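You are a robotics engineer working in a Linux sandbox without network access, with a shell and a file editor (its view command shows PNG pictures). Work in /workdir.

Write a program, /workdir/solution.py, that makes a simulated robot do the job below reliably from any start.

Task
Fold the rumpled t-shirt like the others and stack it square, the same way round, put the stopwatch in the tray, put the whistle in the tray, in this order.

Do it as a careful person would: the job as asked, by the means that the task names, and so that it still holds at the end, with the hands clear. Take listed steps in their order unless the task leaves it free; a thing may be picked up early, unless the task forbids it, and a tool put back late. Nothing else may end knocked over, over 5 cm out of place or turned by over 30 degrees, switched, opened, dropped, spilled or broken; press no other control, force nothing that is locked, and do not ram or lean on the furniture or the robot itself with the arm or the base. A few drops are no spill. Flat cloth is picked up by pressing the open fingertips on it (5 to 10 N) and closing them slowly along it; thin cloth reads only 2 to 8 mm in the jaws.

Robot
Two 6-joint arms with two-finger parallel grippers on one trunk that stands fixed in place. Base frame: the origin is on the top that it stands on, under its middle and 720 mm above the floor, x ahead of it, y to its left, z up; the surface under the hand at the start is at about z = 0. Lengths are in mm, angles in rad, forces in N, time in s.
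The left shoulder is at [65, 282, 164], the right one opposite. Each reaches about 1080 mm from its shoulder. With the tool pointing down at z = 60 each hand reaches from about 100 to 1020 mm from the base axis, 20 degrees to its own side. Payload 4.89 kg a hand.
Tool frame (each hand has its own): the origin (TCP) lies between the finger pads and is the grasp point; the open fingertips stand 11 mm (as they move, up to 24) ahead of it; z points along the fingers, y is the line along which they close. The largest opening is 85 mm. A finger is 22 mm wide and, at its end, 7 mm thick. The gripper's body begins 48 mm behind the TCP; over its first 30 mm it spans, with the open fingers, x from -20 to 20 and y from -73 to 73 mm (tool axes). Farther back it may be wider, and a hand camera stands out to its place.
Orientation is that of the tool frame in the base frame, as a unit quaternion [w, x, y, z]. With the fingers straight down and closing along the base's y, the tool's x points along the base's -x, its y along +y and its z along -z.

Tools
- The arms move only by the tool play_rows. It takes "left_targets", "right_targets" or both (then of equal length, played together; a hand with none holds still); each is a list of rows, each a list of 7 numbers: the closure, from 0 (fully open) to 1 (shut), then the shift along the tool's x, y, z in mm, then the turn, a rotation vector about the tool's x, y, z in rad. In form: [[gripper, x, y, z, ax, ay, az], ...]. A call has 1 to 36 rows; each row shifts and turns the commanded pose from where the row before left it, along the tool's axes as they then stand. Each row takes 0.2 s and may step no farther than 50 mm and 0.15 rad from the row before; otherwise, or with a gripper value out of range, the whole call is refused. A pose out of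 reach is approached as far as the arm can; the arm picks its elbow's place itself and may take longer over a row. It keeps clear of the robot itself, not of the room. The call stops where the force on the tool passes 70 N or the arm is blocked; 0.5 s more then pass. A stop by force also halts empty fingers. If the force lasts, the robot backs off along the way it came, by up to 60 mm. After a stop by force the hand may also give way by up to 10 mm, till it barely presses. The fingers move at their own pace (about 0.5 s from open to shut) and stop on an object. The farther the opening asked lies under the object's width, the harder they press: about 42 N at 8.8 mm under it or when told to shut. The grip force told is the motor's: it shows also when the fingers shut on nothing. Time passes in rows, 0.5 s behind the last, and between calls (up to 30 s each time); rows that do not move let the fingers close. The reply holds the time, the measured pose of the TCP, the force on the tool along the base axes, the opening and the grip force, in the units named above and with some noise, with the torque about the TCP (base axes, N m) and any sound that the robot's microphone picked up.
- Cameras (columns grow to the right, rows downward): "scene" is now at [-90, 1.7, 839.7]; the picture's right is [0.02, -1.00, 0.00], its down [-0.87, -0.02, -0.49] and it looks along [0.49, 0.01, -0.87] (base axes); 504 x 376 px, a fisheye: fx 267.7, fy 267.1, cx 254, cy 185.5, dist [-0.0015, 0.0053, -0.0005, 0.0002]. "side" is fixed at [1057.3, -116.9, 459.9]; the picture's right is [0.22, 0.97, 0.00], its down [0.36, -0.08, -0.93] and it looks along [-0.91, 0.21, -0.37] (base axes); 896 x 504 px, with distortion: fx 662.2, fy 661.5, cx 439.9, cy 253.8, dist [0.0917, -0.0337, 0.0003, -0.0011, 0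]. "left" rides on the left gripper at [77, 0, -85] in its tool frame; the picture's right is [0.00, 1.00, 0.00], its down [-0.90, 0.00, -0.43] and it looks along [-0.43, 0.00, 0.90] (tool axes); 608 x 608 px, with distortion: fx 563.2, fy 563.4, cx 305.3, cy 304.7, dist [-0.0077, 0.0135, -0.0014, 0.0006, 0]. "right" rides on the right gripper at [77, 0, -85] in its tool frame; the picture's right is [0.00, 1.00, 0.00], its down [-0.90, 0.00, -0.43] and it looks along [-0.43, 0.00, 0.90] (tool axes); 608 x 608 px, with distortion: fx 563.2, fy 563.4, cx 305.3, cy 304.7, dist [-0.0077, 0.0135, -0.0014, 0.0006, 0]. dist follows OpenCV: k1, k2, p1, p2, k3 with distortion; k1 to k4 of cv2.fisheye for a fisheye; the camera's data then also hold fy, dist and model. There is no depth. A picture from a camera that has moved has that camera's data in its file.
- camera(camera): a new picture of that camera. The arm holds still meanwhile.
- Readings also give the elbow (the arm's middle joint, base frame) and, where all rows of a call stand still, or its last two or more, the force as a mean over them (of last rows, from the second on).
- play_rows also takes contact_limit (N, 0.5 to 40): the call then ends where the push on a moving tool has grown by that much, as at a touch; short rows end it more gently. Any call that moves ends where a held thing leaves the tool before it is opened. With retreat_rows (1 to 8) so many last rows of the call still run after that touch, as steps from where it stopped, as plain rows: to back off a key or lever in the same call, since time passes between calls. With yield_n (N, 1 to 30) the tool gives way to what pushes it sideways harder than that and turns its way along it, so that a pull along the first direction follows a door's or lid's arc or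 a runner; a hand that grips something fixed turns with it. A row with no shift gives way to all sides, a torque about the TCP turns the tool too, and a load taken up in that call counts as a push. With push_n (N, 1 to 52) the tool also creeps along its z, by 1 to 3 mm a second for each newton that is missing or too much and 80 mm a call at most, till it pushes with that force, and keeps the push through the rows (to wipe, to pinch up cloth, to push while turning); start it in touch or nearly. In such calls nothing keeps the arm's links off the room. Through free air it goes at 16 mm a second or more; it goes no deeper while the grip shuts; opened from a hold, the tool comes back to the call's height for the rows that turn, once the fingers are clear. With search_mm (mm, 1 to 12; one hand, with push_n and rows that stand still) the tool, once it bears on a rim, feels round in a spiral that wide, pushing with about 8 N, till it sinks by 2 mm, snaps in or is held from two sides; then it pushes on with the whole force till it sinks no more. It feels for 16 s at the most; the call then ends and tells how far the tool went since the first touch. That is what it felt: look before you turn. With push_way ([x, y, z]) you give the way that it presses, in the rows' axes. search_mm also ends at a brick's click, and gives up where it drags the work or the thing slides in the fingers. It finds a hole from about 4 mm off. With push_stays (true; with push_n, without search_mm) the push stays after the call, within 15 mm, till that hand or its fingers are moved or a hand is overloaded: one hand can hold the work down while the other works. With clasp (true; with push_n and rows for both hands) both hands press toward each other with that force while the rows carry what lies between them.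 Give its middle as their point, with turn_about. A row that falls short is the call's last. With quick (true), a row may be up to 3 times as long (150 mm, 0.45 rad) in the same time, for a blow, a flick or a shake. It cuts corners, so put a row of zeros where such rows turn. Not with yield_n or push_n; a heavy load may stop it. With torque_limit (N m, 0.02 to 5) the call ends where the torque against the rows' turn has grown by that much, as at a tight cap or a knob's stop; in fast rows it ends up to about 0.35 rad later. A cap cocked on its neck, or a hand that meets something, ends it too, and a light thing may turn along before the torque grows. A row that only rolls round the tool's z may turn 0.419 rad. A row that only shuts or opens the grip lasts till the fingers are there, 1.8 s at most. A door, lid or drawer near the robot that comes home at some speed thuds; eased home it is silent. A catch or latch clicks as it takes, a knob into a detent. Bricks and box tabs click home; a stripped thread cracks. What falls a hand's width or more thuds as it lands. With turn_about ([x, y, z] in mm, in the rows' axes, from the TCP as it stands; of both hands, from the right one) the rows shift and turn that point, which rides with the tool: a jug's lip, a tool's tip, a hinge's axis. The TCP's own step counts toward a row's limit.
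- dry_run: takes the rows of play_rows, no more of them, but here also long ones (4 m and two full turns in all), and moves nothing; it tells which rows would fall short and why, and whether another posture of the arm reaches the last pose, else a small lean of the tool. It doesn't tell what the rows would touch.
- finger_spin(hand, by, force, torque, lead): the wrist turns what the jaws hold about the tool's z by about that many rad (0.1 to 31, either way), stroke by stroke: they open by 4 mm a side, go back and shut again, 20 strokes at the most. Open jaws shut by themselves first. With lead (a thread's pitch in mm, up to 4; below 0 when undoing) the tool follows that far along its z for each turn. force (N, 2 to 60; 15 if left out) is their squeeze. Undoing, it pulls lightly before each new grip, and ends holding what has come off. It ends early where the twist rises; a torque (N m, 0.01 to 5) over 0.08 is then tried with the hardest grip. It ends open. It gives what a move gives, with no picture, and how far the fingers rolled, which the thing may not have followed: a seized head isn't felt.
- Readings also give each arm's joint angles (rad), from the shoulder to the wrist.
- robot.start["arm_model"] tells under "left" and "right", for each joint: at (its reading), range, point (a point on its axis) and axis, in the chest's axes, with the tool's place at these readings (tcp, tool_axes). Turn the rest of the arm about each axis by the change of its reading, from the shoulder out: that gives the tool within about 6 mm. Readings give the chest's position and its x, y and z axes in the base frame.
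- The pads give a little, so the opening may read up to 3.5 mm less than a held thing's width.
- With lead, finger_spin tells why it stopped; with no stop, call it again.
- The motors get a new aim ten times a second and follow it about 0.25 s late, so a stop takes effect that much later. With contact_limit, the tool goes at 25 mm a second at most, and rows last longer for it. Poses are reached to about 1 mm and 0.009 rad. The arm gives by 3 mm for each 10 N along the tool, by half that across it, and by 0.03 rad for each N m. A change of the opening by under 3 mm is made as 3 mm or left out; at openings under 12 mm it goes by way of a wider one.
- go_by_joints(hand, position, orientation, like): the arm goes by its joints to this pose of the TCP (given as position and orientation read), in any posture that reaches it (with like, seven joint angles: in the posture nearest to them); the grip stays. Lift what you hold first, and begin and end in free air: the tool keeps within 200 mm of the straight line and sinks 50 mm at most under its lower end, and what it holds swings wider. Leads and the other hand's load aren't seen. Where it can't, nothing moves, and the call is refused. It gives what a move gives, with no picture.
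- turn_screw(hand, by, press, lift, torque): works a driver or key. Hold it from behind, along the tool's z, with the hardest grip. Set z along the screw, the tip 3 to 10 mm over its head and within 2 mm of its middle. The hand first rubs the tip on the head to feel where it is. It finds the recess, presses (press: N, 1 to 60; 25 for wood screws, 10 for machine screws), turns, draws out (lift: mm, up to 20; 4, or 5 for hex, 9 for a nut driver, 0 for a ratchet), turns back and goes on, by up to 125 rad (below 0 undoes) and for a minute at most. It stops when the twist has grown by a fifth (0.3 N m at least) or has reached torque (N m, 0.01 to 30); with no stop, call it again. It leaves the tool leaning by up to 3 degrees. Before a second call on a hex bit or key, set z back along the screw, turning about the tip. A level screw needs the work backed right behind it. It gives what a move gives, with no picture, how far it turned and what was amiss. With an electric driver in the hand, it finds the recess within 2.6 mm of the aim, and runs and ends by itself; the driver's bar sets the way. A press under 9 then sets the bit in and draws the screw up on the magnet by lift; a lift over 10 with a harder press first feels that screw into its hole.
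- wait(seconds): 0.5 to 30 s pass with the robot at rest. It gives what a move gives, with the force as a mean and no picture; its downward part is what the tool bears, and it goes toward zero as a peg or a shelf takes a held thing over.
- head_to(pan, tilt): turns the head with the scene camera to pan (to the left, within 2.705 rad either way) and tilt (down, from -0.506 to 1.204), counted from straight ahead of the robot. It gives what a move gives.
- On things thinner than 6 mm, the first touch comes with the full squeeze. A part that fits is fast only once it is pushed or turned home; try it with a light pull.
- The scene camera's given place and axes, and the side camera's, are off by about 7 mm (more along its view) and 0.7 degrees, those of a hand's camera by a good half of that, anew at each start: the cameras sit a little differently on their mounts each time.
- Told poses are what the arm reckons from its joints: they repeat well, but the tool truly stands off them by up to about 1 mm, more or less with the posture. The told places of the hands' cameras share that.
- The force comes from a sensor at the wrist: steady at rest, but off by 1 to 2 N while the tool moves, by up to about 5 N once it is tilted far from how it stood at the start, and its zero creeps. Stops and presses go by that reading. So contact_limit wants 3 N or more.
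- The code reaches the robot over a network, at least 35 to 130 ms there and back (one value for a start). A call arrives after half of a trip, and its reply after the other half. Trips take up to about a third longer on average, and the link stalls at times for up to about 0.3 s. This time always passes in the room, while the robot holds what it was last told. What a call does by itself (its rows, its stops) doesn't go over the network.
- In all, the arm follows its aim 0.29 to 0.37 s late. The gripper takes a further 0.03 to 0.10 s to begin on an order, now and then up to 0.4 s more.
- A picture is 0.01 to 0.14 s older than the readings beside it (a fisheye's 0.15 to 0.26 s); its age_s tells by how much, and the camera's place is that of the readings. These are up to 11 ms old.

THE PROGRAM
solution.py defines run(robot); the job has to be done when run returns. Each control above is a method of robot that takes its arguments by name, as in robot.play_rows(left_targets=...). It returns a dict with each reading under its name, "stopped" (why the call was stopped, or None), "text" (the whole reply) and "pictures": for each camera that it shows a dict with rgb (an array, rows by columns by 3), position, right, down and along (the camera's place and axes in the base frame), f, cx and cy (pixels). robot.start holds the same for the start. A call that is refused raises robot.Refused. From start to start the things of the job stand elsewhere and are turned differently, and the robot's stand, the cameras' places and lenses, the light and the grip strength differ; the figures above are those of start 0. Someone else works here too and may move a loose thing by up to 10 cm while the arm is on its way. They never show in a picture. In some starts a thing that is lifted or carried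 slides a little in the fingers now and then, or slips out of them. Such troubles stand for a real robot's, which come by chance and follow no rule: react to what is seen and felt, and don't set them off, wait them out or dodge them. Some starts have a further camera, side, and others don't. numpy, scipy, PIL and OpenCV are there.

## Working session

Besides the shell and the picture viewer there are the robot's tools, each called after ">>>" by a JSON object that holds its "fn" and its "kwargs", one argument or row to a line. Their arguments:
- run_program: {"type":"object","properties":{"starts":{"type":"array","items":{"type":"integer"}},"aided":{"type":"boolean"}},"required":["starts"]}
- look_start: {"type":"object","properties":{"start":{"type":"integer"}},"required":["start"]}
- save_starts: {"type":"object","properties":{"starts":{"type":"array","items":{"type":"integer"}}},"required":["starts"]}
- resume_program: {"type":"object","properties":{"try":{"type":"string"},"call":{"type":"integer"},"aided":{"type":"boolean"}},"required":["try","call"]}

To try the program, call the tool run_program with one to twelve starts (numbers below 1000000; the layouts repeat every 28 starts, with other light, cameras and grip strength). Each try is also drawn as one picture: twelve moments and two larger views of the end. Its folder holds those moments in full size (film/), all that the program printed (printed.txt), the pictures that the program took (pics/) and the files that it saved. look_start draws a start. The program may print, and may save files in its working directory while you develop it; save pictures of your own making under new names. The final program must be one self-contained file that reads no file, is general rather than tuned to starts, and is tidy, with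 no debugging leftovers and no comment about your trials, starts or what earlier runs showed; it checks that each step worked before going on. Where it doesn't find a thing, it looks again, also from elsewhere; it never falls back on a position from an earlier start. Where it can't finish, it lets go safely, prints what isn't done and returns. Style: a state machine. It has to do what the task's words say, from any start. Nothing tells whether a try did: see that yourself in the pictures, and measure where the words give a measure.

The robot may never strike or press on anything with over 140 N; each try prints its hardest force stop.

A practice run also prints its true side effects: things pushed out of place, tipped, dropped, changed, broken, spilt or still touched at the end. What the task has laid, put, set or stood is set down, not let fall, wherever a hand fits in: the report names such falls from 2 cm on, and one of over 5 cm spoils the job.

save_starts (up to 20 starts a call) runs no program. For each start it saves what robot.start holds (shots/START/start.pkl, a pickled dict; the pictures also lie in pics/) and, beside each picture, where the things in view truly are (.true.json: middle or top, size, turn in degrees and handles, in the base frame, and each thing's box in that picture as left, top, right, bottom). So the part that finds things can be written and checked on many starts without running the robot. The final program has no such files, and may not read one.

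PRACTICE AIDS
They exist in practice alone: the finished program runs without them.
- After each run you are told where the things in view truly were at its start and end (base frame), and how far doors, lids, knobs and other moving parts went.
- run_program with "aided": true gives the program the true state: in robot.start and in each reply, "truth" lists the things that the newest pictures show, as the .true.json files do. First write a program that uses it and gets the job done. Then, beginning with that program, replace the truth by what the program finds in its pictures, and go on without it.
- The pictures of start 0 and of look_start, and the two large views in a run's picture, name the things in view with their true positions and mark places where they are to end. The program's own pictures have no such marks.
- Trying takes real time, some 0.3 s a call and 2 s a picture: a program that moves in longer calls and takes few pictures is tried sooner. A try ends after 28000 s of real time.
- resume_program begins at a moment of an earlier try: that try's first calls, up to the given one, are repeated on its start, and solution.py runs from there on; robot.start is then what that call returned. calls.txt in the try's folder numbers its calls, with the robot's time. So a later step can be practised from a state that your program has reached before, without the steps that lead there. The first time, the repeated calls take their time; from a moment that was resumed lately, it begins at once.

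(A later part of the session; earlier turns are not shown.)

```bash
cd /workdir; cat src/p3_vision.py src/p4_shirt.py
```

```text
# ---------------------------------------------------------------- seeing

WOOD = np.array([160.0, 125.0, 85.0])
TRAY_LENGTH, TRAY_WIDTH, TRAY_RIM, TRAY_FLOOR = 160.0, 115.0, 30.0, 4.0


class Picture:
    """A picture with its camera model and the parts of the robot that may stand in its view."""

    def __init__(self, camera, data, arms):
        self.rgb = np.asarray(data["rgb"])
        self.eye = np.array(data["position"], float)
        self.axes = np.array([data["right"], data["down"], data["along"]], float)
        self.focal = np.array([data["f"], data.get("fy", data["f"])], float)
        self.middle = np.array([data["cx"], data["cy"]], float)
        self.fisheye = data.get("model") == "fisheye"
        self.dist = np.append(np.ravel(data.get("dist", [])), np.zeros(5))
        self.gap = arms.opening(camera) if camera in HANDS else None
        parts = [([0 * UP, 20 * UP], 50.0), ([0 * UP, 330 * UP], 27.0)]
        for hand in HANDS:
            posture = arms.posture(hand)
            parts += list(zip(posture.links[0], LINK_RADII + 12))[:6 if hand == camera else 9]
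            if hand != camera:
                parts.append(([posture.links[0, 7, 1], posture.places[0]], 70.0))
        self.parts, self.radii = (np.array(values) for values in zip(*parts))

    def project(self, points):
        """The pixels of the points, and whether they are in the picture."""
        local = (points - self.eye) @ self.axes.T
        x, y = (np.clip(local[..., i] / np.maximum(local[..., 2], 1e-3), -4, 4) for i in (0, 1))
        r2, k = x * x + y * y + 1e-12, self.dist
        if self.fisheye:
            t = np.arctan(np.sqrt(r2))
            scale = t * (1 + k[0] * t**2 + k[1] * t**4 + k[2] * t**6 + k[3] * t**8) / np.sqrt(r2)
            bent, inside = (x * scale, y * scale), t < 1.0
        else:
            scale = 1 + k[0] * r2 + k[1] * r2**2 + k[4] * r2**3
            bent = (x * scale + 2 * k[2] * x * y + k[3] * (r2 + 2 * x * x),
                    y * scale + 2 * k[3] * x * y + k[2] * (r2 + 2 * y * y))
            inside = r2 < 0.8
        if self.gap is not None:
            inside &= in_hand_picture(x, y) if self.gap > WIDE - 5 else y < 0.08
        pixels = np.stack(bent, -1) * self.focal + self.middle
        inside &= ((pixels > 1) & (pixels < np.array(self.rgb.shape[1::-1]) - 2)).all(-1)
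        return pixels.astype(np.float32), inside

    def unblocked(self, points):
        rays = np.stack(np.broadcast_arrays(self.eye, points.reshape(-1, 3)), 1)
        return (distances(self.parts, rays, 12) > self.radii[:, None]).all(0).reshape(points.shape[:-1])


def morph(mask, operation, size):
    kernel = cv2.getStructuringElement(cv2.MORPH_ELLIPSE, (int(size) | 1,) * 2)
    return cv2.morphologyEx(mask.astype(np.uint8), operation, kernel) > 0


class TopView:
    """Pictures laid onto a level plane; columns run along the base's x and rows along its y."""

    def __init__(self, low, high, step, z):
        self.low, self.step = np.array(low, float), step
        self.grid = at_height(np.stack(np.meshgrid(*(np.arange(a, b, step) for a, b in zip(low, high))), -1), z)
        self.rgb = np.zeros(self.grid.shape, np.float32)
        self.seen = np.zeros(self.grid.shape[:2], bool)
        self.pictures = []

    @property
    def eyes(self):
        return [picture.eye for picture in self.pictures]

    def at_level(self, z):
        """The same pictures laid onto another plane."""
        top = TopView(self.low, self.grid[-1, -1, :2], self.step, z)
        for picture in self.pictures:
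            top.add(picture)
        return top

    def add(self, picture):
        """Fills what is still unseen from a picture, its colours balanced on the table's wood."""
        pixels, inside = picture.project(self.grid)
        free = picture.unblocked(self.grid[2::4, 2::4]).astype(np.float32)
        inside &= cv2.resize(free, inside.shape[::-1]) > 0.5
        rgb = cv2.remap(cv2.GaussianBlur(picture.rgb, (0, 0), 0.6), pixels, None, cv2.INTER_LINEAR).astype(np.float32)
        r, g, b = cv2.split(rgb)
        wood = inside & (r > g) & (g > 0.52 * r) & (b > 0.42 * g) & (b < 0.92 * g) & (r > 50)
        if wood.sum() > 200:
            gain = WOOD / np.median(rgb[wood], 0)
            rgb *= np.sqrt(gain * gain.mean())
        fresh = inside & ~self.seen
        self.rgb[fresh] = rgb[fresh]
        self.seen |= inside
        self.pictures.append(picture)
        return self

    def world(self, cells):
        return self.low + np.asarray(cells, float) * self.step

    def cells(self, points):
        return np.round((np.asarray(points)[..., :2] - self.low) / self.step).astype(np.int32)

    def sample(self, mask, points):
        cells = np.clip(self.cells(points), 0, np.array(mask.shape[::-1]) - 1)
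        return mask[cells[..., 1], cells[..., 0]]

    def inside(self, polygon):
        return cv2.fillPoly(np.zeros(self.seen.shape, np.uint8), [self.cells(polygon)], 1) > 0

    def distance_to(self, mask):
        return cv2.distanceTransform((~mask).astype(np.uint8), cv2.DIST_L2, 3).astype(float) * self.step

    def blue(self):
        r, g, b = cv2.split(self.rgb)
        core = morph((b > 1.7 * r + 3) & (b > 1.3 * g), cv2.MORPH_OPEN, 3)
        near = self.distance_to(core)
        return self.seen & ((b > 0.92 * r) & (near < 15) | (b > 0.7 * r) & (self.distance_to(near > 40) > 36))

    def yellow(self, strictness=1.0):
        r, g, b = cv2.split(self.rgb)
        return (g - 1.9**strictness * b > 24 * strictness) & (g > 0.5 * r) & (g < 1.15 * r)

    def red(self, strictness=1.0):
        r, g, b = cv2.split(self.rgb)
        return self.seen & (r - 2.8 * g + 1.3 * np.minimum(b, g) > 22 * strictness)

    def grey(self):
        r, _, b = cv2.split(self.rgb)
        return self.seen & (r - b < 42) & ((r < 1.65 * b + 8) | (r < 60)) & (self.distance_to(self.blue()) > 10)

    def blobs(self, mask, least, bridge=8):
        """The patches of a mask that cover at least so many square mm, the largest first."""
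        joined = morph(mask, cv2.MORPH_CLOSE, bridge / self.step + 1).astype(np.uint8)
        contours, _ = cv2.findContours(joined, cv2.RETR_EXTERNAL, cv2.CHAIN_APPROX_NONE)
        large = [contour for contour in contours if cv2.contourArea(contour) * self.step**2 >= least]
        return sorted((Blob(self, contour) for contour in large), key=lambda blob: -blob.area)


class Blob:
    """A patch in a top view, with the smallest rectangle around it."""

    def __init__(self, top, contour):
        self.top = top
        self.outline = top.world(contour[:, 0])
        self.mask = top.inside(self.outline)
        self.points = top.grid[self.mask][:, :2]
        self.area = len(self.points) * top.step**2
        centre, sides, angle = cv2.minAreaRect(self.outline.astype(np.float32))
        self.centre = np.array(centre)
        self.width, self.length = np.sort(sides) + top.step
        self.angle = angle if sides[0] > sides[1] else angle + 90
        self.fill = self.area / (self.width * self.length)

    def misfit(self, length, width):
        return abs(self.length - length) + abs(self.width - width)

    def cut_off(self):
        """The points of the outline beyond which nothing was seen."""
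        unseen = np.pad(~self.top.seen[1:-1, 1:-1], 1, constant_values=True)
        return self.outline[self.top.sample(morph(unseen, cv2.MORPH_DILATE, 5), self.outline)]

    def printed(self):
        r, _, b = cv2.split(self.top.rgb)
        return morph(self.mask, cv2.MORPH_ERODE, 5) & (r > 0.65 * b) & (r > 75)

    def creases(self):
        """The share of the plain cloth that lies in the shade of a wrinkle."""
        plain = (self.top.distance_to(~self.mask | self.printed()) > 12).astype(np.float32)
        near, wide = (cv2.GaussianBlur(self.top.rgb[..., 2] * plain, (0, 0), size / self.top.step)
                      / (cv2.GaussianBlur(plain, (0, 0), size / self.top.step) + 1e-6) for size in (2.5, 16))
        return np.mean((near < 0.88 * wide)[plain > 0])

    def tip(self, near, outward, within=90):
        """A place to pinch just inside the corner that sticks out farthest that way, near a point."""
        apart = norm(self.points - near)
        points = self.points[apart < apart.min() + within]
        return points[norm(points - points[np.argmax(points @ outward)]) < 28].mean(0)

    def edge(self, start, outward, reach=200):
        """Where a line from a point inside leaves the patch."""
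        line = start + np.arange(reach)[:, None] * outward
        inside = np.flatnonzero(self.top.sample(self.mask, line))
        return line[inside[-1]] if len(inside) else line[0]


def find_table_edge(top):
    """The x of the first sharp line that runs across the view, and whether another table adjoins there."""
    shade = np.log(top.rgb + 5)

    def contrast(apart):
        change = np.abs(np.roll(shade, apart, 1) - np.roll(shade, -apart, 1)).sum(-1)
        seen = np.pad(top.seen[:, 2 * apart:] & top.seen[:, :-2 * apart], ((0, 0), (apart, apart)))
        return np.ma.median(np.ma.array(change, mask=~seen), 0).filled(0)

    sharp = contrast(2)
    if sharp.max() < 0.3:
        raise Setback("the table's edge wasn't found")
    first = np.argmax(sharp > min(0.5, 0.7 * sharp.max()))
    column = first + np.argmax(sharp[first:first + 6])
    return top.low[0] + column * top.step, contrast(8)[column] < 0.6


def tray_mismatch(top, tray):
    """The share of a view that belies a tray at this place."""
    expected = top.inside(rectangle(tray.centre, tray.angle, tray.length, tray.width))
    wrong = top.yellow() & (top.distance_to(expected) > 9) | (top.distance_to(top.yellow()) > 9) & (top.distance_to(~expected) > 9)
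    return (wrong & top.seen & ~top.grey() & ~top.red()).sum() / max(1, top.seen.sum())


def find_tray(top):
    """A yellow rectangle, or a good part of one."""
    blobs = [blob for strictness in (1, 1.9, 0.6) for blob in top.blobs(top.yellow(strictness), 7000, 14)
             if 100 < blob.length < 215 and 70 < blob.width < 165 and blob.fill > 0.6]
    return min(blobs, key=lambda blob: blob.misfit(TRAY_LENGTH, TRAY_WIDTH), default=None)


def find_whistle(top):
    """A small red thing; its centre is that of its barrel, its angle the heading of its mouthpiece."""
    off_cloth = top.distance_to(top.blue()) > 10
    blobs = [blob for strictness in (1, 1.8, 0.3, -1) for blob in top.blobs(top.red(strictness) & off_cloth, 260, 4)
             if 25 < blob.length < 90 and blob.width < 55 and top.red()[blob.mask].mean() > 0.2]
    blob = min(blobs, key=lambda blob: blob.misfit(47, 23) - 30 * top.red(2)[blob.mask].any(), default=None)
    if blob:
        depth = top.distance_to(~blob.mask)
        blob.centre = top.grid[depth > 0.85 * depth.max()][:, :2].mean(0)
        farthest = blob.points[np.argmax(norm(blob.points - blob.centre))]
        blob.angle = heading(blob.points[norm(blob.points - farthest) < 12].mean(0) - blob.centre)
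    return blob


def find_stopwatch(top):
    """A small black case with a paler display, on a bright ground."""
    solid = morph(morph(top.grey(), cv2.MORPH_CLOSE, 7 / top.step), cv2.MORPH_OPEN, 14 / top.step)
    red = top.rgb[..., 0]
    fitting = []
    for blob in top.blobs(solid, 1300):
        if 42 < blob.length < 95 and 33 < blob.width < 72 and blob.fill > 0.65:
            case, display = np.percentile(red[blob.mask], (15, 90))
            ground = np.percentile(top.sample(red * ~solid, blob.centre + 1.6 * (blob.outline - blob.centre)), 35)
            if case < (0.68 if display > 1.4 * case else 0.4) * ground and ground > 60:
                fitting.append(blob)
    return min(fitting, key=lambda blob: blob.misfit(62, 48) + len(blob.cut_off()) * top.step, default=None)


Logo = namedtuple("Logo", "centre angle")


def find_logo(blob):
    """The middle of the gear on a shirt's chest and the heading from it to the text below, or None."""
    top = blob.top
    r, _, b = cv2.split(top.rgb)
    printed = blob.printed()
    white = (printed & (r < 1.45 * b)).astype(np.float32)
    radii = norm(np.stack(np.meshgrid(*[np.arange(-(48 // top.step), 48 // top.step + 1) * top.step] * 2), -1))
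    gear, beyond = (radii > 21) & (radii < 32), (radii > 39) & (radii < 48)
    likeness = cv2.filter2D(white, -1, gear / gear.sum() - beyond / beyond.sum())
    if likeness.max() < 0.45:
        return None
    centre = top.grid[likeness > 0.9 * likeness.max()][:, :2].mean(0)
    offsets = top.grid[printed][:, :2] - centre
    text = offsets[(norm(offsets) > 44) & (norm(offsets) < 90)]
    if len(text) * top.step**2 < 250 or norm(text.mean(0)) < 25:
        return None
    return Logo(centre, heading(text.mean(0)))


def find_pile(top):
    """The pile of folded shirts; its angle is the heading from the top one's collar to the print on its chest."""
    for blob in top.blobs(top.blue(), 30000):
        chest = top.grid[blob.printed()][:, :2]
        if len(chest) * top.step**2 > 2200 and blob.fill > 0.72 and blob.length < 360:
            toward = heading(chest.mean(0) - blob.centre)
            blob.angle = toward + wrap(blob.angle - toward, 90)
            logo = find_logo(blob)
            if logo and not (222 < blob.length < 258 and 200 < blob.width < 230):
                blob.centre, blob.angle = logo.centre - 21 * unit(logo.angle), logo.angle
            return blob
    return None

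# ---------------------------------------------------------------- the shirt's pattern

# Pattern points are (down from the collar's tips, to the left of the middle line).
HALF_PATTERN = [(12, 0), (10, 32), (0, 57), (13, 72), (49, 158), (126, 268), (214, 209), (208, 172), (482, 170), (482, 0)]
PATTERN = np.array(HALF_PATTERN + [(v, -u) for v, u in HALF_PATTERN[-2:0:-1]], np.float32)
SHIRT_LENGTH, HALF_BODY, SHIRT_AREA = 482.0, 171.0, cv2.contourArea(PATTERN)
GEAR, WAIST, SIDE_FOLD = np.array([145.0, 0.0]), 241.0, 108.0
PILE_TOP, PILE_LENGTH, PILE_WIDTH = 41.0, 244.0, 215.0


def resample(outline, spacing):
    """Evenly spaced points on a closed outline, and its outward normals there."""
    if cv2.contourArea(outline.astype(np.float32), True) < 0:
        outline = outline[::-1]
    closed = np.vstack([outline, outline[:1]])
    run = np.append(0, np.cumsum(norm(np.diff(closed, axis=0))))
    points = np.stack([np.interp(np.arange(0, run[-1], spacing), run, column) for column in closed.T], 1)
    along = np.roll(points, -1, 0) - np.roll(points, 1, 0)
    return points, along[:, ::-1] * [1, -1] / (norm(along)[:, None] + 1e-9)


RIM, RIM_NORMALS = resample(PATTERN, 4)
RIM_TREE = cKDTree(np.hstack([RIM, 20 * RIM_NORMALS]))


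class Placement(namedtuple("Placement", "origin angle")):
    """Where the pattern lies: the middle between the collar's tips, and the heading to the hem."""

    @property
    def axes(self):
        return np.array([unit(self.angle), unit(self.angle + 90)])

    def world(self, points):
        return self.origin + np.asarray(points) @ self.axes

    def pattern(self, points):
        return (np.asarray(points) - self.origin) @ self.axes.T

    @staticmethod
    def putting(point, place, angle):
        return Placement(place - Placement(0, angle).world(point), angle)


# An edge to hang the shirt by: how doubtful it is, two places to pinch, the heading to lay it toward so that
# the chest is up, the heading of the collar from that one, and how far the shirt hangs down.
Edge = namedtuple("Edge", "name doubt points toward collar depth")

# The shirt folded in half: the pattern set square to the fold, and how far down it the top and the fold are.
Halved = namedtuple("Halved", "placement top fold")


class Shirt:
    """The loose shirt as seen from above, with the pattern fitted to those parts of it that lie flat."""

    def __init__(self, blob):
        self.blob = blob
        self.logo = find_logo(blob)
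        self.rim, self.normals = resample(blob.outline, 7)
        if self.logo:
            starts = [Placement.putting(GEAR, self.logo.centre, self.logo.angle)]
        else:
            starts = [Placement.putting(middle, blob.points.mean(0), angle) for angle in range(0, 360, 20)
                      for middle in ((230, 0), (180, 50), (180, -50), (260, 70), (260, -70))]
        spreads = (20, 15, 12, 10, 8, 8) if self.logo else (60, 45, 35, 25, 20, 15, 12, 10, 8, 8)
        self.placement = max((self.fitted(start, spreads) for start in starts), key=self.agreement)
        self.match = self.agreement(self.placement)

    def nearest(self, placement):
        local = placement.pattern(self.rim)
        return local, *RIM_TREE.query(np.hstack([local, 20 * self.normals @ placement.axes.T]))

    def fitted(self, placement, spreads, around=None):
        """The placement drawn onto the outline; with `around`, mainly onto its part near that pattern point."""
        for spread in spreads:
            local, apart, index = self.nearest(placement)
            goals, normals, weights = RIM[index], RIM_NORMALS[index], np.exp(-0.5 * (apart / (spread + 5))**2)
            if self.logo:
                local = np.vstack([local, placement.pattern([self.logo.centre] * 2)])
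                goals, normals = np.vstack([goals, GEAR, GEAR]), np.vstack([normals, np.eye(2)])
                weights = np.append(weights, [15, 15])
            pivot = GEAR if around is None else np.array(around)
            if around is not None:
                weights = weights * np.exp(-0.5 * (norm(goals - pivot) / 110)**2)
            arm = (local - pivot) / 100
            slopes = np.column_stack([normals, arm[:, 0] * normals[:, 1] - arm[:, 1] * normals[:, 0]])
            step = np.linalg.solve(slopes.T * weights @ slopes + np.eye(3), slopes.T * weights @ dot(local - goals, normals))
            placement = Placement.putting(pivot, placement.world(pivot + step[:2]), placement.angle + math.degrees(step[2] / 100))
        return placement

    def agreement(self, placement):
        """The share of the pattern's outline that the shirt's follows, less what sticks out of it."""
        local, apart, _ = self.nearest(placement)
        outside = sum(cv2.pointPolygonTest(PATTERN, tuple(point), True) < -25 for point in local)
        return (np.exp(-0.5 * (apart / 14)**2).sum() - outside) * 7 / (4 * len(RIM))

    def near(self, point):
        return self.fitted(self.placement, (25, 18, 12, 8, 8), point)

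    def flatness(self, point, radius=80):
        """The share of the pattern's outline around a point that the shirt's follows."""
        wanted = self.near(point).world(RIM[norm(RIM - point) < radius])
        return np.mean(cKDTree(self.rim).query(wanted)[0] < 11)

    def shoulder(self, across):
        """A place to pinch just inside the top edge, so far to the left of the middle line."""
        local = self.near((60, across))
        return self.blob.edge(local.world((120, across)), -local.axes[0], 120) + 15 * local.axes[0]

    def waist(self, side):
        """A place to pinch just inside this side, on the line where the shirt is folded in half."""
        middle, outward = self.placement.world((WAIST, 0)), side * self.placement.axes[1]
        return self.blob.edge(middle, outward, HALF_BODY) - 20 * outward

    def edges(self):
        """The edges whose two corners can be made out."""
        angle = self.placement.angle + (0 if self.logo else 180)
        shoulders, sleeves, hems = {}, {}, {}
        for side in (1, -1):
            shoulder, sleeve, hem = (40 * (1 - self.flatness((down, side * across), 60))
                                     for down, across in ((40, 125), (100, 225), (SHIRT_LENGTH, HALF_BODY)))
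            corner = self.placement.world((SHIRT_LENGTH, side * HALF_BODY))
            tip = self.blob.tip(corner, unit(self.placement.angle + side * 35))
            shoulders[side], hems[side] = (shoulder, self.shoulder(side * 145)), (hem + norm(tip - corner) / 3, tip)
            sleeves[side] = (sleeve, self.shoulder(side * 194)) if sleeve < 18 else (shoulder + 20, shoulders[side][1])
        for name, ends, dislike, turn, collar, depth in (
                ("top", sleeves.values(), 0, 180, 0, 410), ("hem", hems.values(), 35, 0, 180, 455),
                ("left", (shoulders[1], hems[1]), 30, 90, None, 410), ("right", (shoulders[-1], hems[-1]), 30, -90, None, 410)):
            doubts, points = zip(*ends)
            note("  edge", name, np.array(doubts))  #DEV
            if max(doubts) < 70:
                yield Edge(name, sum(doubts) + dislike, points, angle + turn, collar, depth)

    def lies_open(self, leeway):
        """Whether the shirt lies chest up with its body flat; with enough leeway a sleeve may be turned under."""
        collar, hem = self.flatness((10, 0), 120), self.flatness((SHIRT_LENGTH, 0), 150)
        sides = [norm(self.waist(side) - self.placement.world((WAIST, 0))) for side in (1, -1)]
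        sleeves = [self.flatness((150, side * 240), 70) for side in (1, -1)]
        note("  flat", collar, hem, np.array(sides), "share", self.blob.area / SHIRT_AREA, "creases", self.blob.creases(), np.array(sleeves))  #DEV
        return (self.logo and hem > (0.3 if collar > 0.55 else 0.7) and min(sides) > 138 - 6 * leeway
                and min(sleeves) > 0.25 - 0.15 * leeway and self.blob.area > 0.87 * SHIRT_AREA and self.blob.creases() < 0.05)

    def as_halved(self, leeway):
        """The shirt's measures if it is folded straight across to about the pile's length, else None."""
        if not self.logo or not 0.42 < self.blob.area / SHIRT_AREA < 0.65 or self.blob.creases() > 0.08:
            return None

        def ends(placement, way):
            starts = placement.world([(150, across) for across in (-110, -55, 0, 55, 110)])
            return np.array([self.blob.edge(start, way * placement.axes[0]) for start in starts])

        fold = ends(self.placement, 1)
        square = Placement.putting((100, 0), self.placement.world((100, 0)), heading(fold[-1] - fold[0]) - 90)
        tops, folds = (square.pattern(ends(square, way))[:, 0] for way in (-1, 1))
        note("  halved", tops, folds, "turn", wrap(square.angle - self.placement.angle), wrap(square.angle - self.logo.angle), "creases", self.blob.creases())  #DEV
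        straight = np.ptp(folds) < 14 + leeway and abs(wrap(square.angle - self.placement.angle)) < 11
        sized = abs(folds.mean() - tops.min() - PILE_LENGTH) < 22 + leeway and tops.min() > -12 - leeway and tops.max() < 45
        return Halved(square, tops.min(), folds.mean()) if straight and sized else None


def is_neat_stack(top, pile):
    """Whether the shirt on top lies chest up, smooth, square and within the pile's edges."""
    blob = next((blob for blob in top.blobs(top.blue(), 30000) if top.sample(blob.mask, pile.origin)), None)
    logo = blob and find_logo(blob)
    if not logo:
        return False
    outline = pile.pattern(blob.outline)
    overhang = (np.abs(outline) - (PILE_LENGTH / 2, PILE_WIDTH / 2)).max()
    off = np.abs(pile.pattern(logo.centre) + (PILE_LENGTH / 2, 0) - GEAR).max()
    square = abs(wrap(logo.angle - pile.angle)) < (30 if len(blob.cut_off()) else 9)
    note("  STACK", outline.min(0), outline.max(0), "logo", pile.pattern(logo.centre), wrap(logo.angle - pile.angle), "fill", blob.fill, "creases", blob.creases())  #DEV
    # The bare pile lies lower than the plane of this view, so it looks shorter than it is.
    covered = np.ptp(outline[:, 0]) > PILE_LENGTH - 9
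    return covered and square and overhang < 21 and off < 21 and blob.creases() < 0.06
```

```bash
cd /workdir; cat src/p2_arms.py src/p5_skills.py
```

```text
# ---------------------------------------------------------------- moving the arms

ROW_SHIFT, ROW_TURN, ROWS_A_CALL = 48.0, 0.145, 36
TRAVEL_HEIGHT = 135.0


def blend(start, end, share):
    """The aim (place, frame, gap) that lies this share of the way between two aims."""
    turn = Rotation.from_rotvec(turn_between(start[1], end[1]) * share).as_matrix()
    return start[0] + (end[0] - start[0]) * share, start[1] @ turn, start[2] + (end[2] - start[2]) * share


def rows_needed(start, end, speed=ROW_SHIFT):
    return max(norm(end[0] - start[0]) / speed, norm(turn_between(start[1], end[1])) / ROW_TURN)


class Arms:
    """Turns poses in the base frame into rows, and keeps the newest readings."""

    def __init__(self, robot):
        self.robot = robot
        self.reading = robot.start
        self.aim = {hand: (*self.pose(hand), min(WIDE, self.opening(hand))) for hand in HANDS}

    def pose(self, hand):
        w, x, y, z = self.reading[hand + "_orientation"]
        return np.array(self.reading[hand + "_position"], float), Rotation.from_quat([x, y, z, w]).as_matrix()

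    def posture(self, hand):
        return Postures(hand, *self.pose(hand))

    def opening(self, hand):
        return self.reading[hand + "_opening"]

    def force(self, hand):
        return np.array(self.reading[hand + "_contact_force"], float)

    def rolls(self):
        return {hand: self.posture(hand).joints[0, 5] for hand in HANDS}

    def play(self, steps, **options):
        """Plays one row for each step {hand: aim}. Tells whether a touch that was asked for ended them."""
        for first in range(0, len(steps), ROWS_A_CALL):
            rows = {hand: [] for hand in steps[0]}
            for step in steps[first:first + ROWS_A_CALL]:
                for hand, (place, frame, gap) in step.items():
                    here, axes, _ = self.aim[hand]
                    row = [np.clip(1 - gap / WIDE, 0, 1), *(place - here) @ axes, *turn_between(axes, frame)]
                    rows[hand].append([float(value) for value in row])
                    self.aim[hand] = place, frame, gap
            try:
                self.reading = self.robot.play_rows(**{hand + "_targets": rows[hand] for hand in rows}, **options)
                trouble = self.reading["stopped"]
            except self.robot.Refused as refusal:
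                trouble = f"refused: {refusal}"
            note("  rows", len(steps), "t", self.reading["time"], *[x for h in rows for x in ("|", h[0], np.round(self.pose(h)[0]), self.force(h), self.opening(h))], *[s for s in self.reading["text"].split("\n") if "short by" in s or "sound" in s])  #DEV
            if not trouble and max(norm(self.aim[hand][0] - self.pose(hand)[0]) for hand in rows) > 15:
                trouble = "an arm fell short"
            if trouble:
                note("  TROUBLE", trouble)  #DEV
                self.aim.update({hand: (*self.pose(hand), self.aim[hand][2]) for hand in rows})
                if "contact_limit" in options and "left the tool" not in trouble:
                    return True
                raise Setback(trouble) if "left the tool" in trouble else Cramped(trouble)
        return False

    def trace(self, legs, speed=ROW_SHIFT, rounded=False):
        """Steps along the legs {hand: (place, frame[, gap])}; if `rounded`, at an even pace through their ends."""
        corners = [{hand: self.aim[hand] for hand in HANDS if any(hand in leg for leg in legs)}]
        times = [0.0]
        for leg in legs:
            last = corners[-1]
            corners.append({hand: (*leg.get(hand, aim), aim[2])[:3] for hand, aim in last.items()})
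            rows = max(1e-3, *(rows_needed(last[hand], corners[-1][hand], speed) for hand in last))
            times.append(times[-1] + (rows if rounded else math.ceil(rows)))
        steps = []
        for moment in np.linspace(0, times[-1], math.ceil(times[-1]) + 1)[1:]:
            k = min(np.searchsorted(times, moment - 1e-9), len(legs))
            share = (moment - times[k - 1]) / (times[k] - times[k - 1])
            steps.append({hand: blend(corners[k - 1][hand], corners[k][hand], share) for hand in corners[0]})
        return steps

    def move(self, *legs, speed=ROW_SHIFT, **options):
        return self.play(self.trace(legs, speed), **options)

    def carry(self, legs, speed=42.0, sway=5):
        """Moves hanging cloth: the pace changes over `sway` rows, one swing of it, so that it hangs still."""
        steps = self.trace(legs, speed, rounded=True)
        padded = [{hand: self.aim[hand] for hand in steps[0]}] * (sway - 1) + steps + steps[-1:] * (sway - 1)
        eased = [{} for _ in range(len(steps) + sway - 1)]
        for (k, step), hand in itertools.product(enumerate(eased), steps[0]):
            places, frames, gaps = zip(*(near[hand] for near in padded[k:k + sway]))
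            step[hand] = np.mean(places, 0), Rotation.from_matrix(np.array(frames)).mean().as_matrix(), gaps[-1]
        self.play(eased)

    def shifted(self, hands, shift=(0, 0, 0), gap=None):
        """A leg that shifts these hands from their aims, and sets their gap if one is given."""
        return {hand: (self.aim[hand][0] + shift, self.aim[hand][1], self.aim[hand][2] if gap is None else gap)
                for hand in hands}

    def courses(self, hand, goal):
        """Runs of aims, one for each row, that take a hand to a goal: the direct one first, then ever wider detours."""
        start, rest = self.aim[hand], self.resting_aims(hand)[-1]
        leaving, arriving = swung_out(hand, start), swung_out(hand, goal)
        for between in ([], [leaving, arriving], [rest], [leaving, rest, arriving]):
            stops = [start, *between, goal]
            legs = [{hand: (*aim[:2], goal[2])} for ends in zip(stops, stops[1:]) for aim in arc(hand, *ends)]
            yield [start] + [step[hand] for step in self.trace(legs, rounded=True)]

    def travel(self, goals, alone=False):
        """Takes hands through free air to their goals {hand: aim}. Unless they go `alone`, the other may make way."""
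        choices = [list(self.courses(hand, goals.get(hand, self.aim[hand]))) if hand in goals or not alone
                   else [[self.aim[hand]]] for hand in HANDS]
        routes = []
        for courses in sorted(itertools.product(*choices), key=lambda both: sum(map(len, both))):
            routes.append(interleave(*courses))
            if routes[-1][1] > -3:
                break
        steps, spare = max(routes, key=lambda route: route[1])
        if len(routes) > 1: note("  routes", np.round([r[1] for r in routes]), len(steps))  #DEV
        if spare < -35:
            raise Cramped("no free way for the arms")
        self.play(steps)

    def resting_aims(self, hand):
        """Aims for an idle hand, ever farther out to its side."""
        roll = np.clip(self.rolls()[hand], -2.2, 2.2)
        return [(*resting_pose(hand, swing, roll), self.aim[hand][2]) for swing in (0.55, 0.3, 0.05, -0.2, -0.45, -0.7)]

    def idle_aims(self, hand):
        """Aims where a hand may wait: where it is, at rest, or drawn up high."""
        roll = np.clip(self.rolls()[hand], -2.2, 2.2)
        high = [(*pose_of_joints(hand, (swing, -0.35, 1.5, 1.15, math.pi / 2, roll)), self.aim[hand][2]) for swing in (0.3, 0.7)]
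        return [self.aim[hand]] + self.resting_aims(hand) + high

    def rest(self, step):
        self.travel({hand: self.resting_aims(hand)[step] for hand in HANDS})

    def out_of_the_way(self, hand, poses, points=None):
        """An aim for this hand that is clear of the other at its poses, and of that one's view of the points."""
        aims = self.idle_aims(hand)
        idle = postures_at(hand, aims)
        spare = idle.gaps(postures_at(OTHER[hand], poses)).min(1)
        if points is not None:
            rays = np.stack(np.broadcast_arrays(poses[0][0] + poses[0][1] @ CAMERA_PLACE, points), 1)
            spare = np.minimum(spare, (distances(idle.links[:, 3:], rays) - LINK_RADII[3:, None]).min((1, 2)) - 40)
        return aims[np.argmax(np.minimum(spare, 25))]

    def send(self, hand, aim, later=(), points=None):
        """Takes one hand to an aim, with the other out of its way there and at its later poses."""
        self.travel({hand: aim, OTHER[hand]: self.out_of_the_way(OTHER[hand], [aim, *later], points)})


def interleave(left, right):
    """Steps that take both arms along their courses, each waiting where the other must pass, and the mm to spare."""
    first, second = (postures_at(hand, aims) for hand, aims in zip(HANDS, (left, right)))
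    apart = np.minimum(first.gaps(second), second.gaps(first).T)
    spare = np.minimum(apart - 15, np.minimum.outer(first.spare, second.spare) + 10)
    totals = np.pad(1 + crowding(spare), (1, 0), constant_values=np.inf)
    totals[0, 0] = 0
    for i, j in np.ndindex(spare.shape):
        totals[i + 1, j + 1] += min(totals[i, j], totals[i, j + 1], totals[i + 1, j])
    path = [(len(left) - 1, len(right) - 1)]
    while path[0] != (0, 0):
        i, j = path[0]
        path.insert(0, min([(i - 1, j - 1), (i - 1, j), (i, j - 1)], key=lambda cell: totals[cell[0] + 1, cell[1] + 1]))
    least = min(spare[cell] for cell in path) - min(0, spare[0, 0], spare[-1, -1])
    return [{"left": left[i], "right": right[j]} for i, j in path[1:]], least


def swung_out(hand, aim):
    joints = postures_at(hand, [aim]).joints[0]
    joints[0] -= np.clip(joints[0] + 0.35, 0, 0.45)
    place, frame = pose_of_joints(hand, joints)
    return at_height(place, max(place[2], TRAVEL_HEIGHT)), frame, aim[2]


def arc(hand, start, end, count=16):
    """Aims from one aim to another with the joints turning evenly, lifted to the travel height on the way."""
    first, last = (Postures(hand, aim[0], aim[1]).joints[0] for aim in (start, end))
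    length = norm((end[0] - start[0])[:2])
    aims = []
    for share in np.linspace(0, 1, count + 1)[1:-1]:
        place, frame = pose_of_joints(hand, first + (last - first) * share)
        clear = min(TRAVEL_HEIGHT, start[0][2] + 2 * length * share, end[0][2] + 2 * length * (1 - share))
        place[0] = min(place[0], max(Postures.fence - 110, start[0][0], end[0][0]))
        place[2] = max(place[2], clear)
        aims.append((place, frame, end[2]))
    return aims + [end]


# ---------------------------------------------------------------- looking and handling

LANE_START, LANE_LIMIT = 275.0, 700.0


def pair(centre, z, ahead, span, pitch=0.0, weight=1.0):
    """A station for two hands abreast, the first on the left as seen toward `ahead`."""
    aside = unit(ahead + 90) * span / 2
    return Station(at_height([centre + aside, centre - aside], z), ahead, pitch, weight)


def and_off(stations):
    """The stations, and two more that take the fingers on past the last one and up."""
    tips, ahead, pitch, _ = stations[-1]
    return stations + [Station(tips + at_height(30 * unit(ahead), z), ahead, pitch, weight)
                       for z, weight in ((16, 1), (64, 0.2))]


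def abreast(points, toward):
    """The middle of two points, the heading square to their line that is nearest to `toward`, and their span."""
    line = points[0] - points[1]
    return np.mean(points, 0), toward + wrap(heading(line) + 90 - toward, 180), norm(line)


def lifting(points, toward, over, height, ahead, span):
    """Stations from a pinch at two points up to a height over another place, turning from `toward` to `ahead`."""
    centre, start, apart = abreast(points, toward)
    return [pair(centre, 0, start, apart, 0, UPRIGHT)] + [
        pair(centre + (over - centre) * share, height * rise, start + wrap(ahead - start) * share,
             apart + (span - apart) * rise, 0, 0.3)
        for share, rise in ((0.15, 0.3), (0.45, 0.65), (0.75, 0.9), (1, 1))]


class Laying(namedtuple("Laying", "end ahead depth span pitch", defaults=(0.0,))):
    """Cloth that hangs `depth` below two hands is laid down behind them while they go `ahead` to `end`."""

    @property
    def start(self):
        return self.end - (self.depth + 20) * unit(self.ahead)

    def lowering(self):
        course = ((self.depth + 10, 0.3), (self.depth / 2, 0.5), (22, 2), (0, 4))
        return and_off([pair(self.end - back * unit(self.ahead), max(back, 8), self.ahead, self.span, self.pitch, weight)
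                        for back, weight in course])


class Senses:
    """Takes the cameras where they can see, and finds things with them."""

    def __init__(self, robot, arms):
        self.robot, self.arms = robot, arms
        self.table_edge = self.adjoined = None
        self.unreached = []
        self.count = 0  #DEV

    def picture(self, camera):
        reply = self.robot.camera(camera=camera)
        self.count += 1  #DEV
        self.truth = reply.get("truth")  #DEV
        note("  picture", self.count, camera)  #DEV
        pickle.dump({"vars": vars(Picture(camera, reply["pictures"][camera], self.arms)), "truth": self.truth}, open(f"p{self.count:03d}_{STATE[0]}_{camera}.pkl", "wb"))  #DEV
        return Picture(camera, reply["pictures"][camera], self.arms)

    def peek(self):  #DEV
        self.picture("side" if "side" in self.robot.start["pictures"] else "scene")  #DEV
#DEV
    def overview(self):
        """The table as the head sees it."""
        pan, tilt = self.arms.reading["head pan, tilt"]
        if abs(pan) > 0.05 or abs(tilt - 1.1) > 0.05:
            self.arms.reading = self.robot.head_to(pan=0.0, tilt=1.1)
        picture = self.picture("scene")
        if self.table_edge is None:
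            self.table_edge, self.adjoined = find_table_edge(TopView((450, -600), (860, 600), 3.0, 0).add(picture))
            Postures.fence = self.table_edge + 40 if self.adjoined else math.inf
        return TopView((-70, -800), (self.table_edge + 10, 800), 3.0, 15).add(picture)

    def view(self, points, z, top=None, hands=HANDS):
        """A top view of the plane around the points by a hand's camera, or one more picture added to `top`."""
        arms, points, alone = self.arms, at_height(points, z), len(hands) == 1
        plans = {}
        for hand in hands:
            other = postures_at(OTHER[hand], arms.idle_aims(OTHER[hand])[:1 if alone else None])
            plans[hand] = plan_view(hand, points, arms.posture(hand), other, self.unreached + (top.eyes if top else []))
        hand = min(hands, key=lambda name: plans[name][1])
        place, frame = plans[hand][0]
        try:
            if alone:
                arms.travel({hand: (place, frame, WIDE)}, alone)
            else:
                arms.send(hand, (place, frame, WIDE), points=points)
        except Setback:
            self.unreached.append(place + frame @ CAMERA_PLACE)
            raise
        low, high = points.min(0)[:2], points.max(0)[:2]
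        margin, step = (150, 1.0) if (high - low).max() < 240 else (300, 2.0)
        return (top or TopView(low - margin, high + margin, step, z)).add(self.picture(hand))

    def sightings(self, finder, z, hint, side):
        """Places where a thing may be: where it last was, where the head sees it, where a hand's camera does."""
        if hint is not None:
            yield hint
        for arms_aside in (False, True):
            if arms_aside:
                self.arms.rest(3)
            thing = finder(self.overview())
            if thing:
                yield thing.centre
        for x, y in ((380, 480), (330, 180), (220, -30), (200, 280), (220, 640), (500, 200), (430, -250), (430, -600)):
            thing = finder(self.view(rectangle((x, y * side), 0, 330, 380), z))
            if thing:
                yield thing.centre

    def locate(self, name, finder, size, z, hint=None, side=1):
        """A thing as seen whole and from close by."""
        for place in self.sightings(finder, z, hint, side):
            top = None
            for hidden_share in (0.08, 0.25, 0.4):
                top = self.view(rectangle(place, 0, size, size), z, top)
                thing = finder(top)
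                if thing is None or thing.centre[0] > self.table_edge:
                    break
                near = norm(thing.centre - place) < 60
                if near and len(thing.cut_off()) < hidden_share * len(thing.outline):
                    note("  found", name, thing.centre, thing.angle, thing.length, thing.width)  #DEV
                    return thing
                place, top = thing.centre, top if near else None
        raise Setback(f"the {name} wasn't found")


class Cloth:
    """Pinching, stretching and letting go of cloth."""

    def __init__(self, arms):
        self.arms = arms

    def plan(self, stations, holding=None):
        way = plan_way(stations, self.arms.rolls(), holding or {})  #DEV
        note("  plan", way.grips, "spare", float(way.spare), "cost", way.cost)  #DEV
        return way  #DEV
        return plan_way(stations, self.arms.rolls(), holding or {})

    def pinch(self, way, station, gap, only=None):
        """Presses the open fingertips on the cloth at the way's first station and closes them along it."""
        arms = self.arms
        if way.spare < -20:
            raise Setback("the arms have no room to take the shirt there")
        tips = {hand: np.array(tip) for (hand, _), tip in zip(way.grips, station.tips) if only in (None, hand)}
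        frames = {hand: way.poses[0][hand][1] for hand in tips}

        def at(height, width):
            return {hand: (tool_place(tips[hand] + height * UP, frames[hand], width), frames[hand], width) for hand in tips}

        if len(way.grips) == 1:
            (hand, aim), = at(85, gap).items()
            arms.send(hand, aim, [poses[hand] for poses in way.poses])
        else:
            arms.travel(at(60, gap), alone=bool(only))
        unloaded = {hand: arms.force(hand)[2] for hand in tips}
        arms.move(at(20, gap), at(8, gap), at(3, gap), at(0, gap))
        for _ in range(4):
            missing = {hand: 7.5 - arms.force(hand)[2] + unloaded[hand] for hand in tips}
            if max(map(abs, missing.values())) < 3:
                break
            tips = {hand: tips[hand] - np.clip(0.35 * missing[hand], -8, 3) * UP for hand in tips}
            arms.move(at(0, gap))
        shares = np.linspace(0, 1, max(5, math.ceil(gap / 8.5)) + 1)[1:-1]
        arms.move(*(at(1.5 * share, gap * (1 - share)) for share in shares), at(2.3, 0), at(3.4, 0), at(2.3, 0), at(3.4, 0))
        self.check_hold(tips)

    def check_hold(self, hands):
        if min(self.arms.opening(hand) for hand in hands) < 0.8:
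            raise Setback("a hand has no cloth in it")

    def carry(self, poses, **pace):
        self.arms.carry(poses, **pace)
        self.check_hold(poses[0])

    def stretch(self, way, laying, most):
        """Draws the hands apart till the cloth between them begins to pull; gives the laying with that span."""
        hands, apart = [hand for hand, _ in way.grips], at_height(unit(laying.ahead + 90), 0)
        span, pulls = laying.span, []
        while True:
            pulls.append((self.arms.force(hands[1]) - self.arms.force(hands[0])) @ apart / 2)
            if span + 10 > most or pulls[-1] > min(3.2, np.median([0.8] + pulls[:-1]) + 1.4):
                note("  stretch", span, np.array(pulls))  #DEV
                return laying._replace(span=span - np.clip(3 * (pulls[-1] - 1.5), 0, 25))
            self.arms.move({**self.arms.shifted(hands[:1], 10 * apart), **self.arms.shifted(hands[1:], -10 * apart)})
            self.check_hold(hands)
            span += 20

    def pat(self, station, gap=24.0):
        """Presses lightly on the cloth, if a hand has room there."""
        way = self.plan([station])
        (hand, (_, frame)), = way.poses[0].items()
        place = tool_place(np.array(station.tips[0]), frame, gap)
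        if way.spare > 0:
            self.arms.send(hand, (place + 65 * UP, frame, gap), [(place, frame)])
            self.arms.move({hand: (place, frame)}, contact_limit=6.0)
            self.arms.move({hand: (place + 80 * UP, frame)})

    def lay(self, way, laying):
        way = self.plan(laying.lowering(), dict(enumerate(way.grips)))
        self.carry(way.poses[:-2], speed=36, sway=3)
        self.release(way)

    def release(self, way):
        """Opens a little and draws the fingers off the cloth, through the way's last two stations."""
        laid, off, up = ({hand: (*pose, 26.0) for hand, pose in poses.items()} for poses in way.poses[-3:])
        self.arms.move(*({hand: blend(laid[hand], off[hand], share) for hand in laid} for share in (0.15, 0.3)), off, up)


# ---------------------------------------------------------------- planning a small thing's move

# A grip closes at an angle to the thing's length, on a width that may read as little as `least`.
Grip = namedtuple("Grip", "angle width least dislike")
Item = namedtuple("Item", "name finder outline height grips")
ITEMS = (Item("stopwatch", find_stopwatch, ((-33, 0, 33), (-23, 23)), 20.0, (Grip(90, 46, 38, 0), Grip(0, 66, 57, 16))),
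         Item("whistle", find_whistle, ((-11, 12, 35), (-11, 11)), 18.0, (Grip(80, 22, 3, 0), Grip(100, 22, 3, 0))))
GRIP_HEIGHT, LOOKS = 3.0, (130.0, 50.0)

Box = namedtuple("Box", "placement length width top bottom", defaults=(-100.0,))
MAST_FOOT = [Box(Placement(np.zeros(2), 0), 86, 86, 42), Box(Placement(np.zeros(2), 0), 164, 50, 100, 82)]

# The poses of a move lead from the grip to the tray's floor; `idle` is the other hand's aim meanwhile.
Move = namedtuple("Move", "cost hand grip manner poses idle")


def tray_walls(tray):
    corners = rectangle(tray.centre, tray.angle, TRAY_LENGTH - 3, TRAY_WIDTH - 3)[::2]
    return [Box(Placement((a + b) / 2, heading(b - a)), norm(b - a), 3, TRAY_RIM)
            for a, b in zip(corners, np.roll(corners, 1, 0))]


def gripper_hull(gap):
    """Points on the outside of the gripper and its camera, in the tool frame."""
    levels = [(11, gap / 2 + 7, 20), (11, gap / 2 + 9, 5), (12, gap / 2 + 14, -12), (14, gap / 2 + 22, -30),
              (20, gap / 2 + 30, -50), (20, gap / 2 + 30, -75), (20, gap / 4, -50), (36, 22, -90), (36, 22, -130)]
    points = [(a * x, b * y, z) for x, y, z in levels for a in (1, -1) for b in (1, -1)]
    return np.array(points + list(itertools.product((58, 98), (-22, 22), (-82, -112))))


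def clearance(points, boxes):
    """How far the nearest of the points (..., n, 3) keeps from the boxes."""
    least = np.inf
    for placement, length, width, top, bottom in boxes:
        along, across = np.moveaxis(np.abs(placement.pattern(points[..., :2])) - (length / 2, width / 2), -1, 0)
        beyond = np.stack([along, across, np.maximum(points[..., 2] - top, bottom - points[..., 2])], -1)
        least = np.minimum(least, (norm(np.maximum(beyond, 0)) + np.minimum(beyond.max(-1), 0)).min(-1))
    return least


def tightness(postures, hull, boxes):
    """The cost of each posture for lack of room, for the arm and for the gripper's hull."""
    room = clearance(postures.places[:, None] + hull @ postures.frames.swapaxes(1, 2), boxes)
    return crowding(postures.spare - 5) + crowding(2 * room - 8)


def plan_move(arms, item, thing, tray, obstacles, biases):
    """The roomiest way to take a thing to the tray; `biases` add to the cost of a manner (hand, flipped, lean)."""
    boxes = MAST_FOOT + tray_walls(tray) + obstacles
    spots = np.array(list(itertools.product((-42, -30, -18, 18, 30, 42), (-14, 0, 14), range(0, 360, 45))), float)
    places = Placement(tray.centre, tray.angle).world(spots[:, :2])
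    outline = Placement(thing.centre, thing.angle).world(list(itertools.product(*item.outline)))
    body = np.vstack([at_height(outline, 0), at_height(outline, item.height)])
    options, rolls = [], arms.rolls()
    for grip, hand, flipped, lean in itertools.product(item.grips, HANDS, (0, 1), range(-60, 61, 12)):
        frame = finger_frames(thing.angle + grip.angle, lean, 0, flipped)
        place = tool_place(at_height(thing.centre, GRIP_HEIGHT), frame, grip.width)
        taking = Postures(hand, place - np.outer((0, *LOOKS), frame[:, 2]), [frame] * 3)
        slant = math.degrees(math.acos(-frame[2] @ CAMERA_AXES[2] / norm(CAMERA_AXES[2])))
        cost = (grip.dislike + biases[hand, flipped, lean] + (lean / 22)**2 + max(0, slant - 40) / 3
                + 0.3 * abs(taking.joints[0, 5] - rolls[hand]) + crossing(hand, place) / 2
                + tightness(taking, gripper_hull(min(WIDE, grip.width + 24)), boxes).max())
        options.append((cost, hand, grip, (hand, flipped, lean), [(place, frame)], None))
    best = Move(150.0, *[None] * 5)
    for option in map(Move._make, sorted(options, key=lambda option: option[0])):
        if option.cost >= best.cost:
            break
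        (hand, flipped, lean), (place, frame), width = option.manner, option.poses[0], option.grip.width
        load = (body - place) @ frame
        turns = wrap(tray.angle + spots[:, 2] - thing.angle - option.grip.angle)
        frames = finger_frames(tray.angle + spots[:, 2], lean, 0, flipped)
        setting = Postures(hand, tool_place(at_height(places, GRIP_HEIGHT + TRAY_FLOOR), frames, width), frames)
        costs = option.cost + np.abs(turns) / 120 + 3 * (np.abs(spots[:, 0]) < 25)
        costs += tightness(setting, np.vstack([gripper_hull(width + 12), load]), boxes)
        for k in np.argsort(costs)[:6]:
            if costs[k] < best.cost:
                moves = carryings(arms, option._replace(cost=costs[k]), load, setting.places[k], turns[k], boxes)
                best = min(best, *moves, key=lambda move: move.cost)
    if best.hand is None:
        raise Setback(f"no hand can take the {item.name} to the tray")
    return best


def carryings(arms, move, load, goal, turn, boxes):
    """The move with its way from the grip to a goal: low and straight, low and bent away from the robot, or high."""
    (place, frame), = move.poses
    shares = np.linspace(0, 1, 9)
    frames = Rotation.from_euler("z", turn * shares[:, None], degrees=True).as_matrix() @ frame
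    aims = arms.idle_aims(OTHER[move.hand])
    idle = postures_at(OTHER[move.hand], aims)
    for bend, height in ((0, TRAY_RIM + 14), (40, TRAY_RIM + 14), (90, TRAY_RIM + 14), (30, PILE_TOP + 70)):
        lifted = place + height * frame[:, 2] / frame[2, 2]
        places = np.linspace(lifted, at_height(goal, lifted[2]), len(shares)) + np.outer(4 * shares * (1 - shares), (bend, 0, 0))
        poses = [(place, frame), *zip(places, frames), (goal, frames[-1])]
        way = postures_at(move.hand, poses + [(place - LOOKS[0] * frame[:, 2], frame), (goal + 110 * UP, frames[-1])])
        gaps = np.minimum(way.gaps(idle), idle.gaps(way).T).min(0)
        cost = move.cost + bend / 100 + (height - TRAY_RIM) / 8 + crowding(gaps.max() - 5)
        cost += tightness(way, np.vstack([gripper_hull(move.grip.width), load]), boxes)[1:].max()
        cost += 500 * (np.abs(np.diff(way.joints[:len(poses), 5])).max() > 2.6)
        yield move._replace(cost=cost, poses=poses, idle=aims[np.argmax(np.minimum(gaps, 30))])
```

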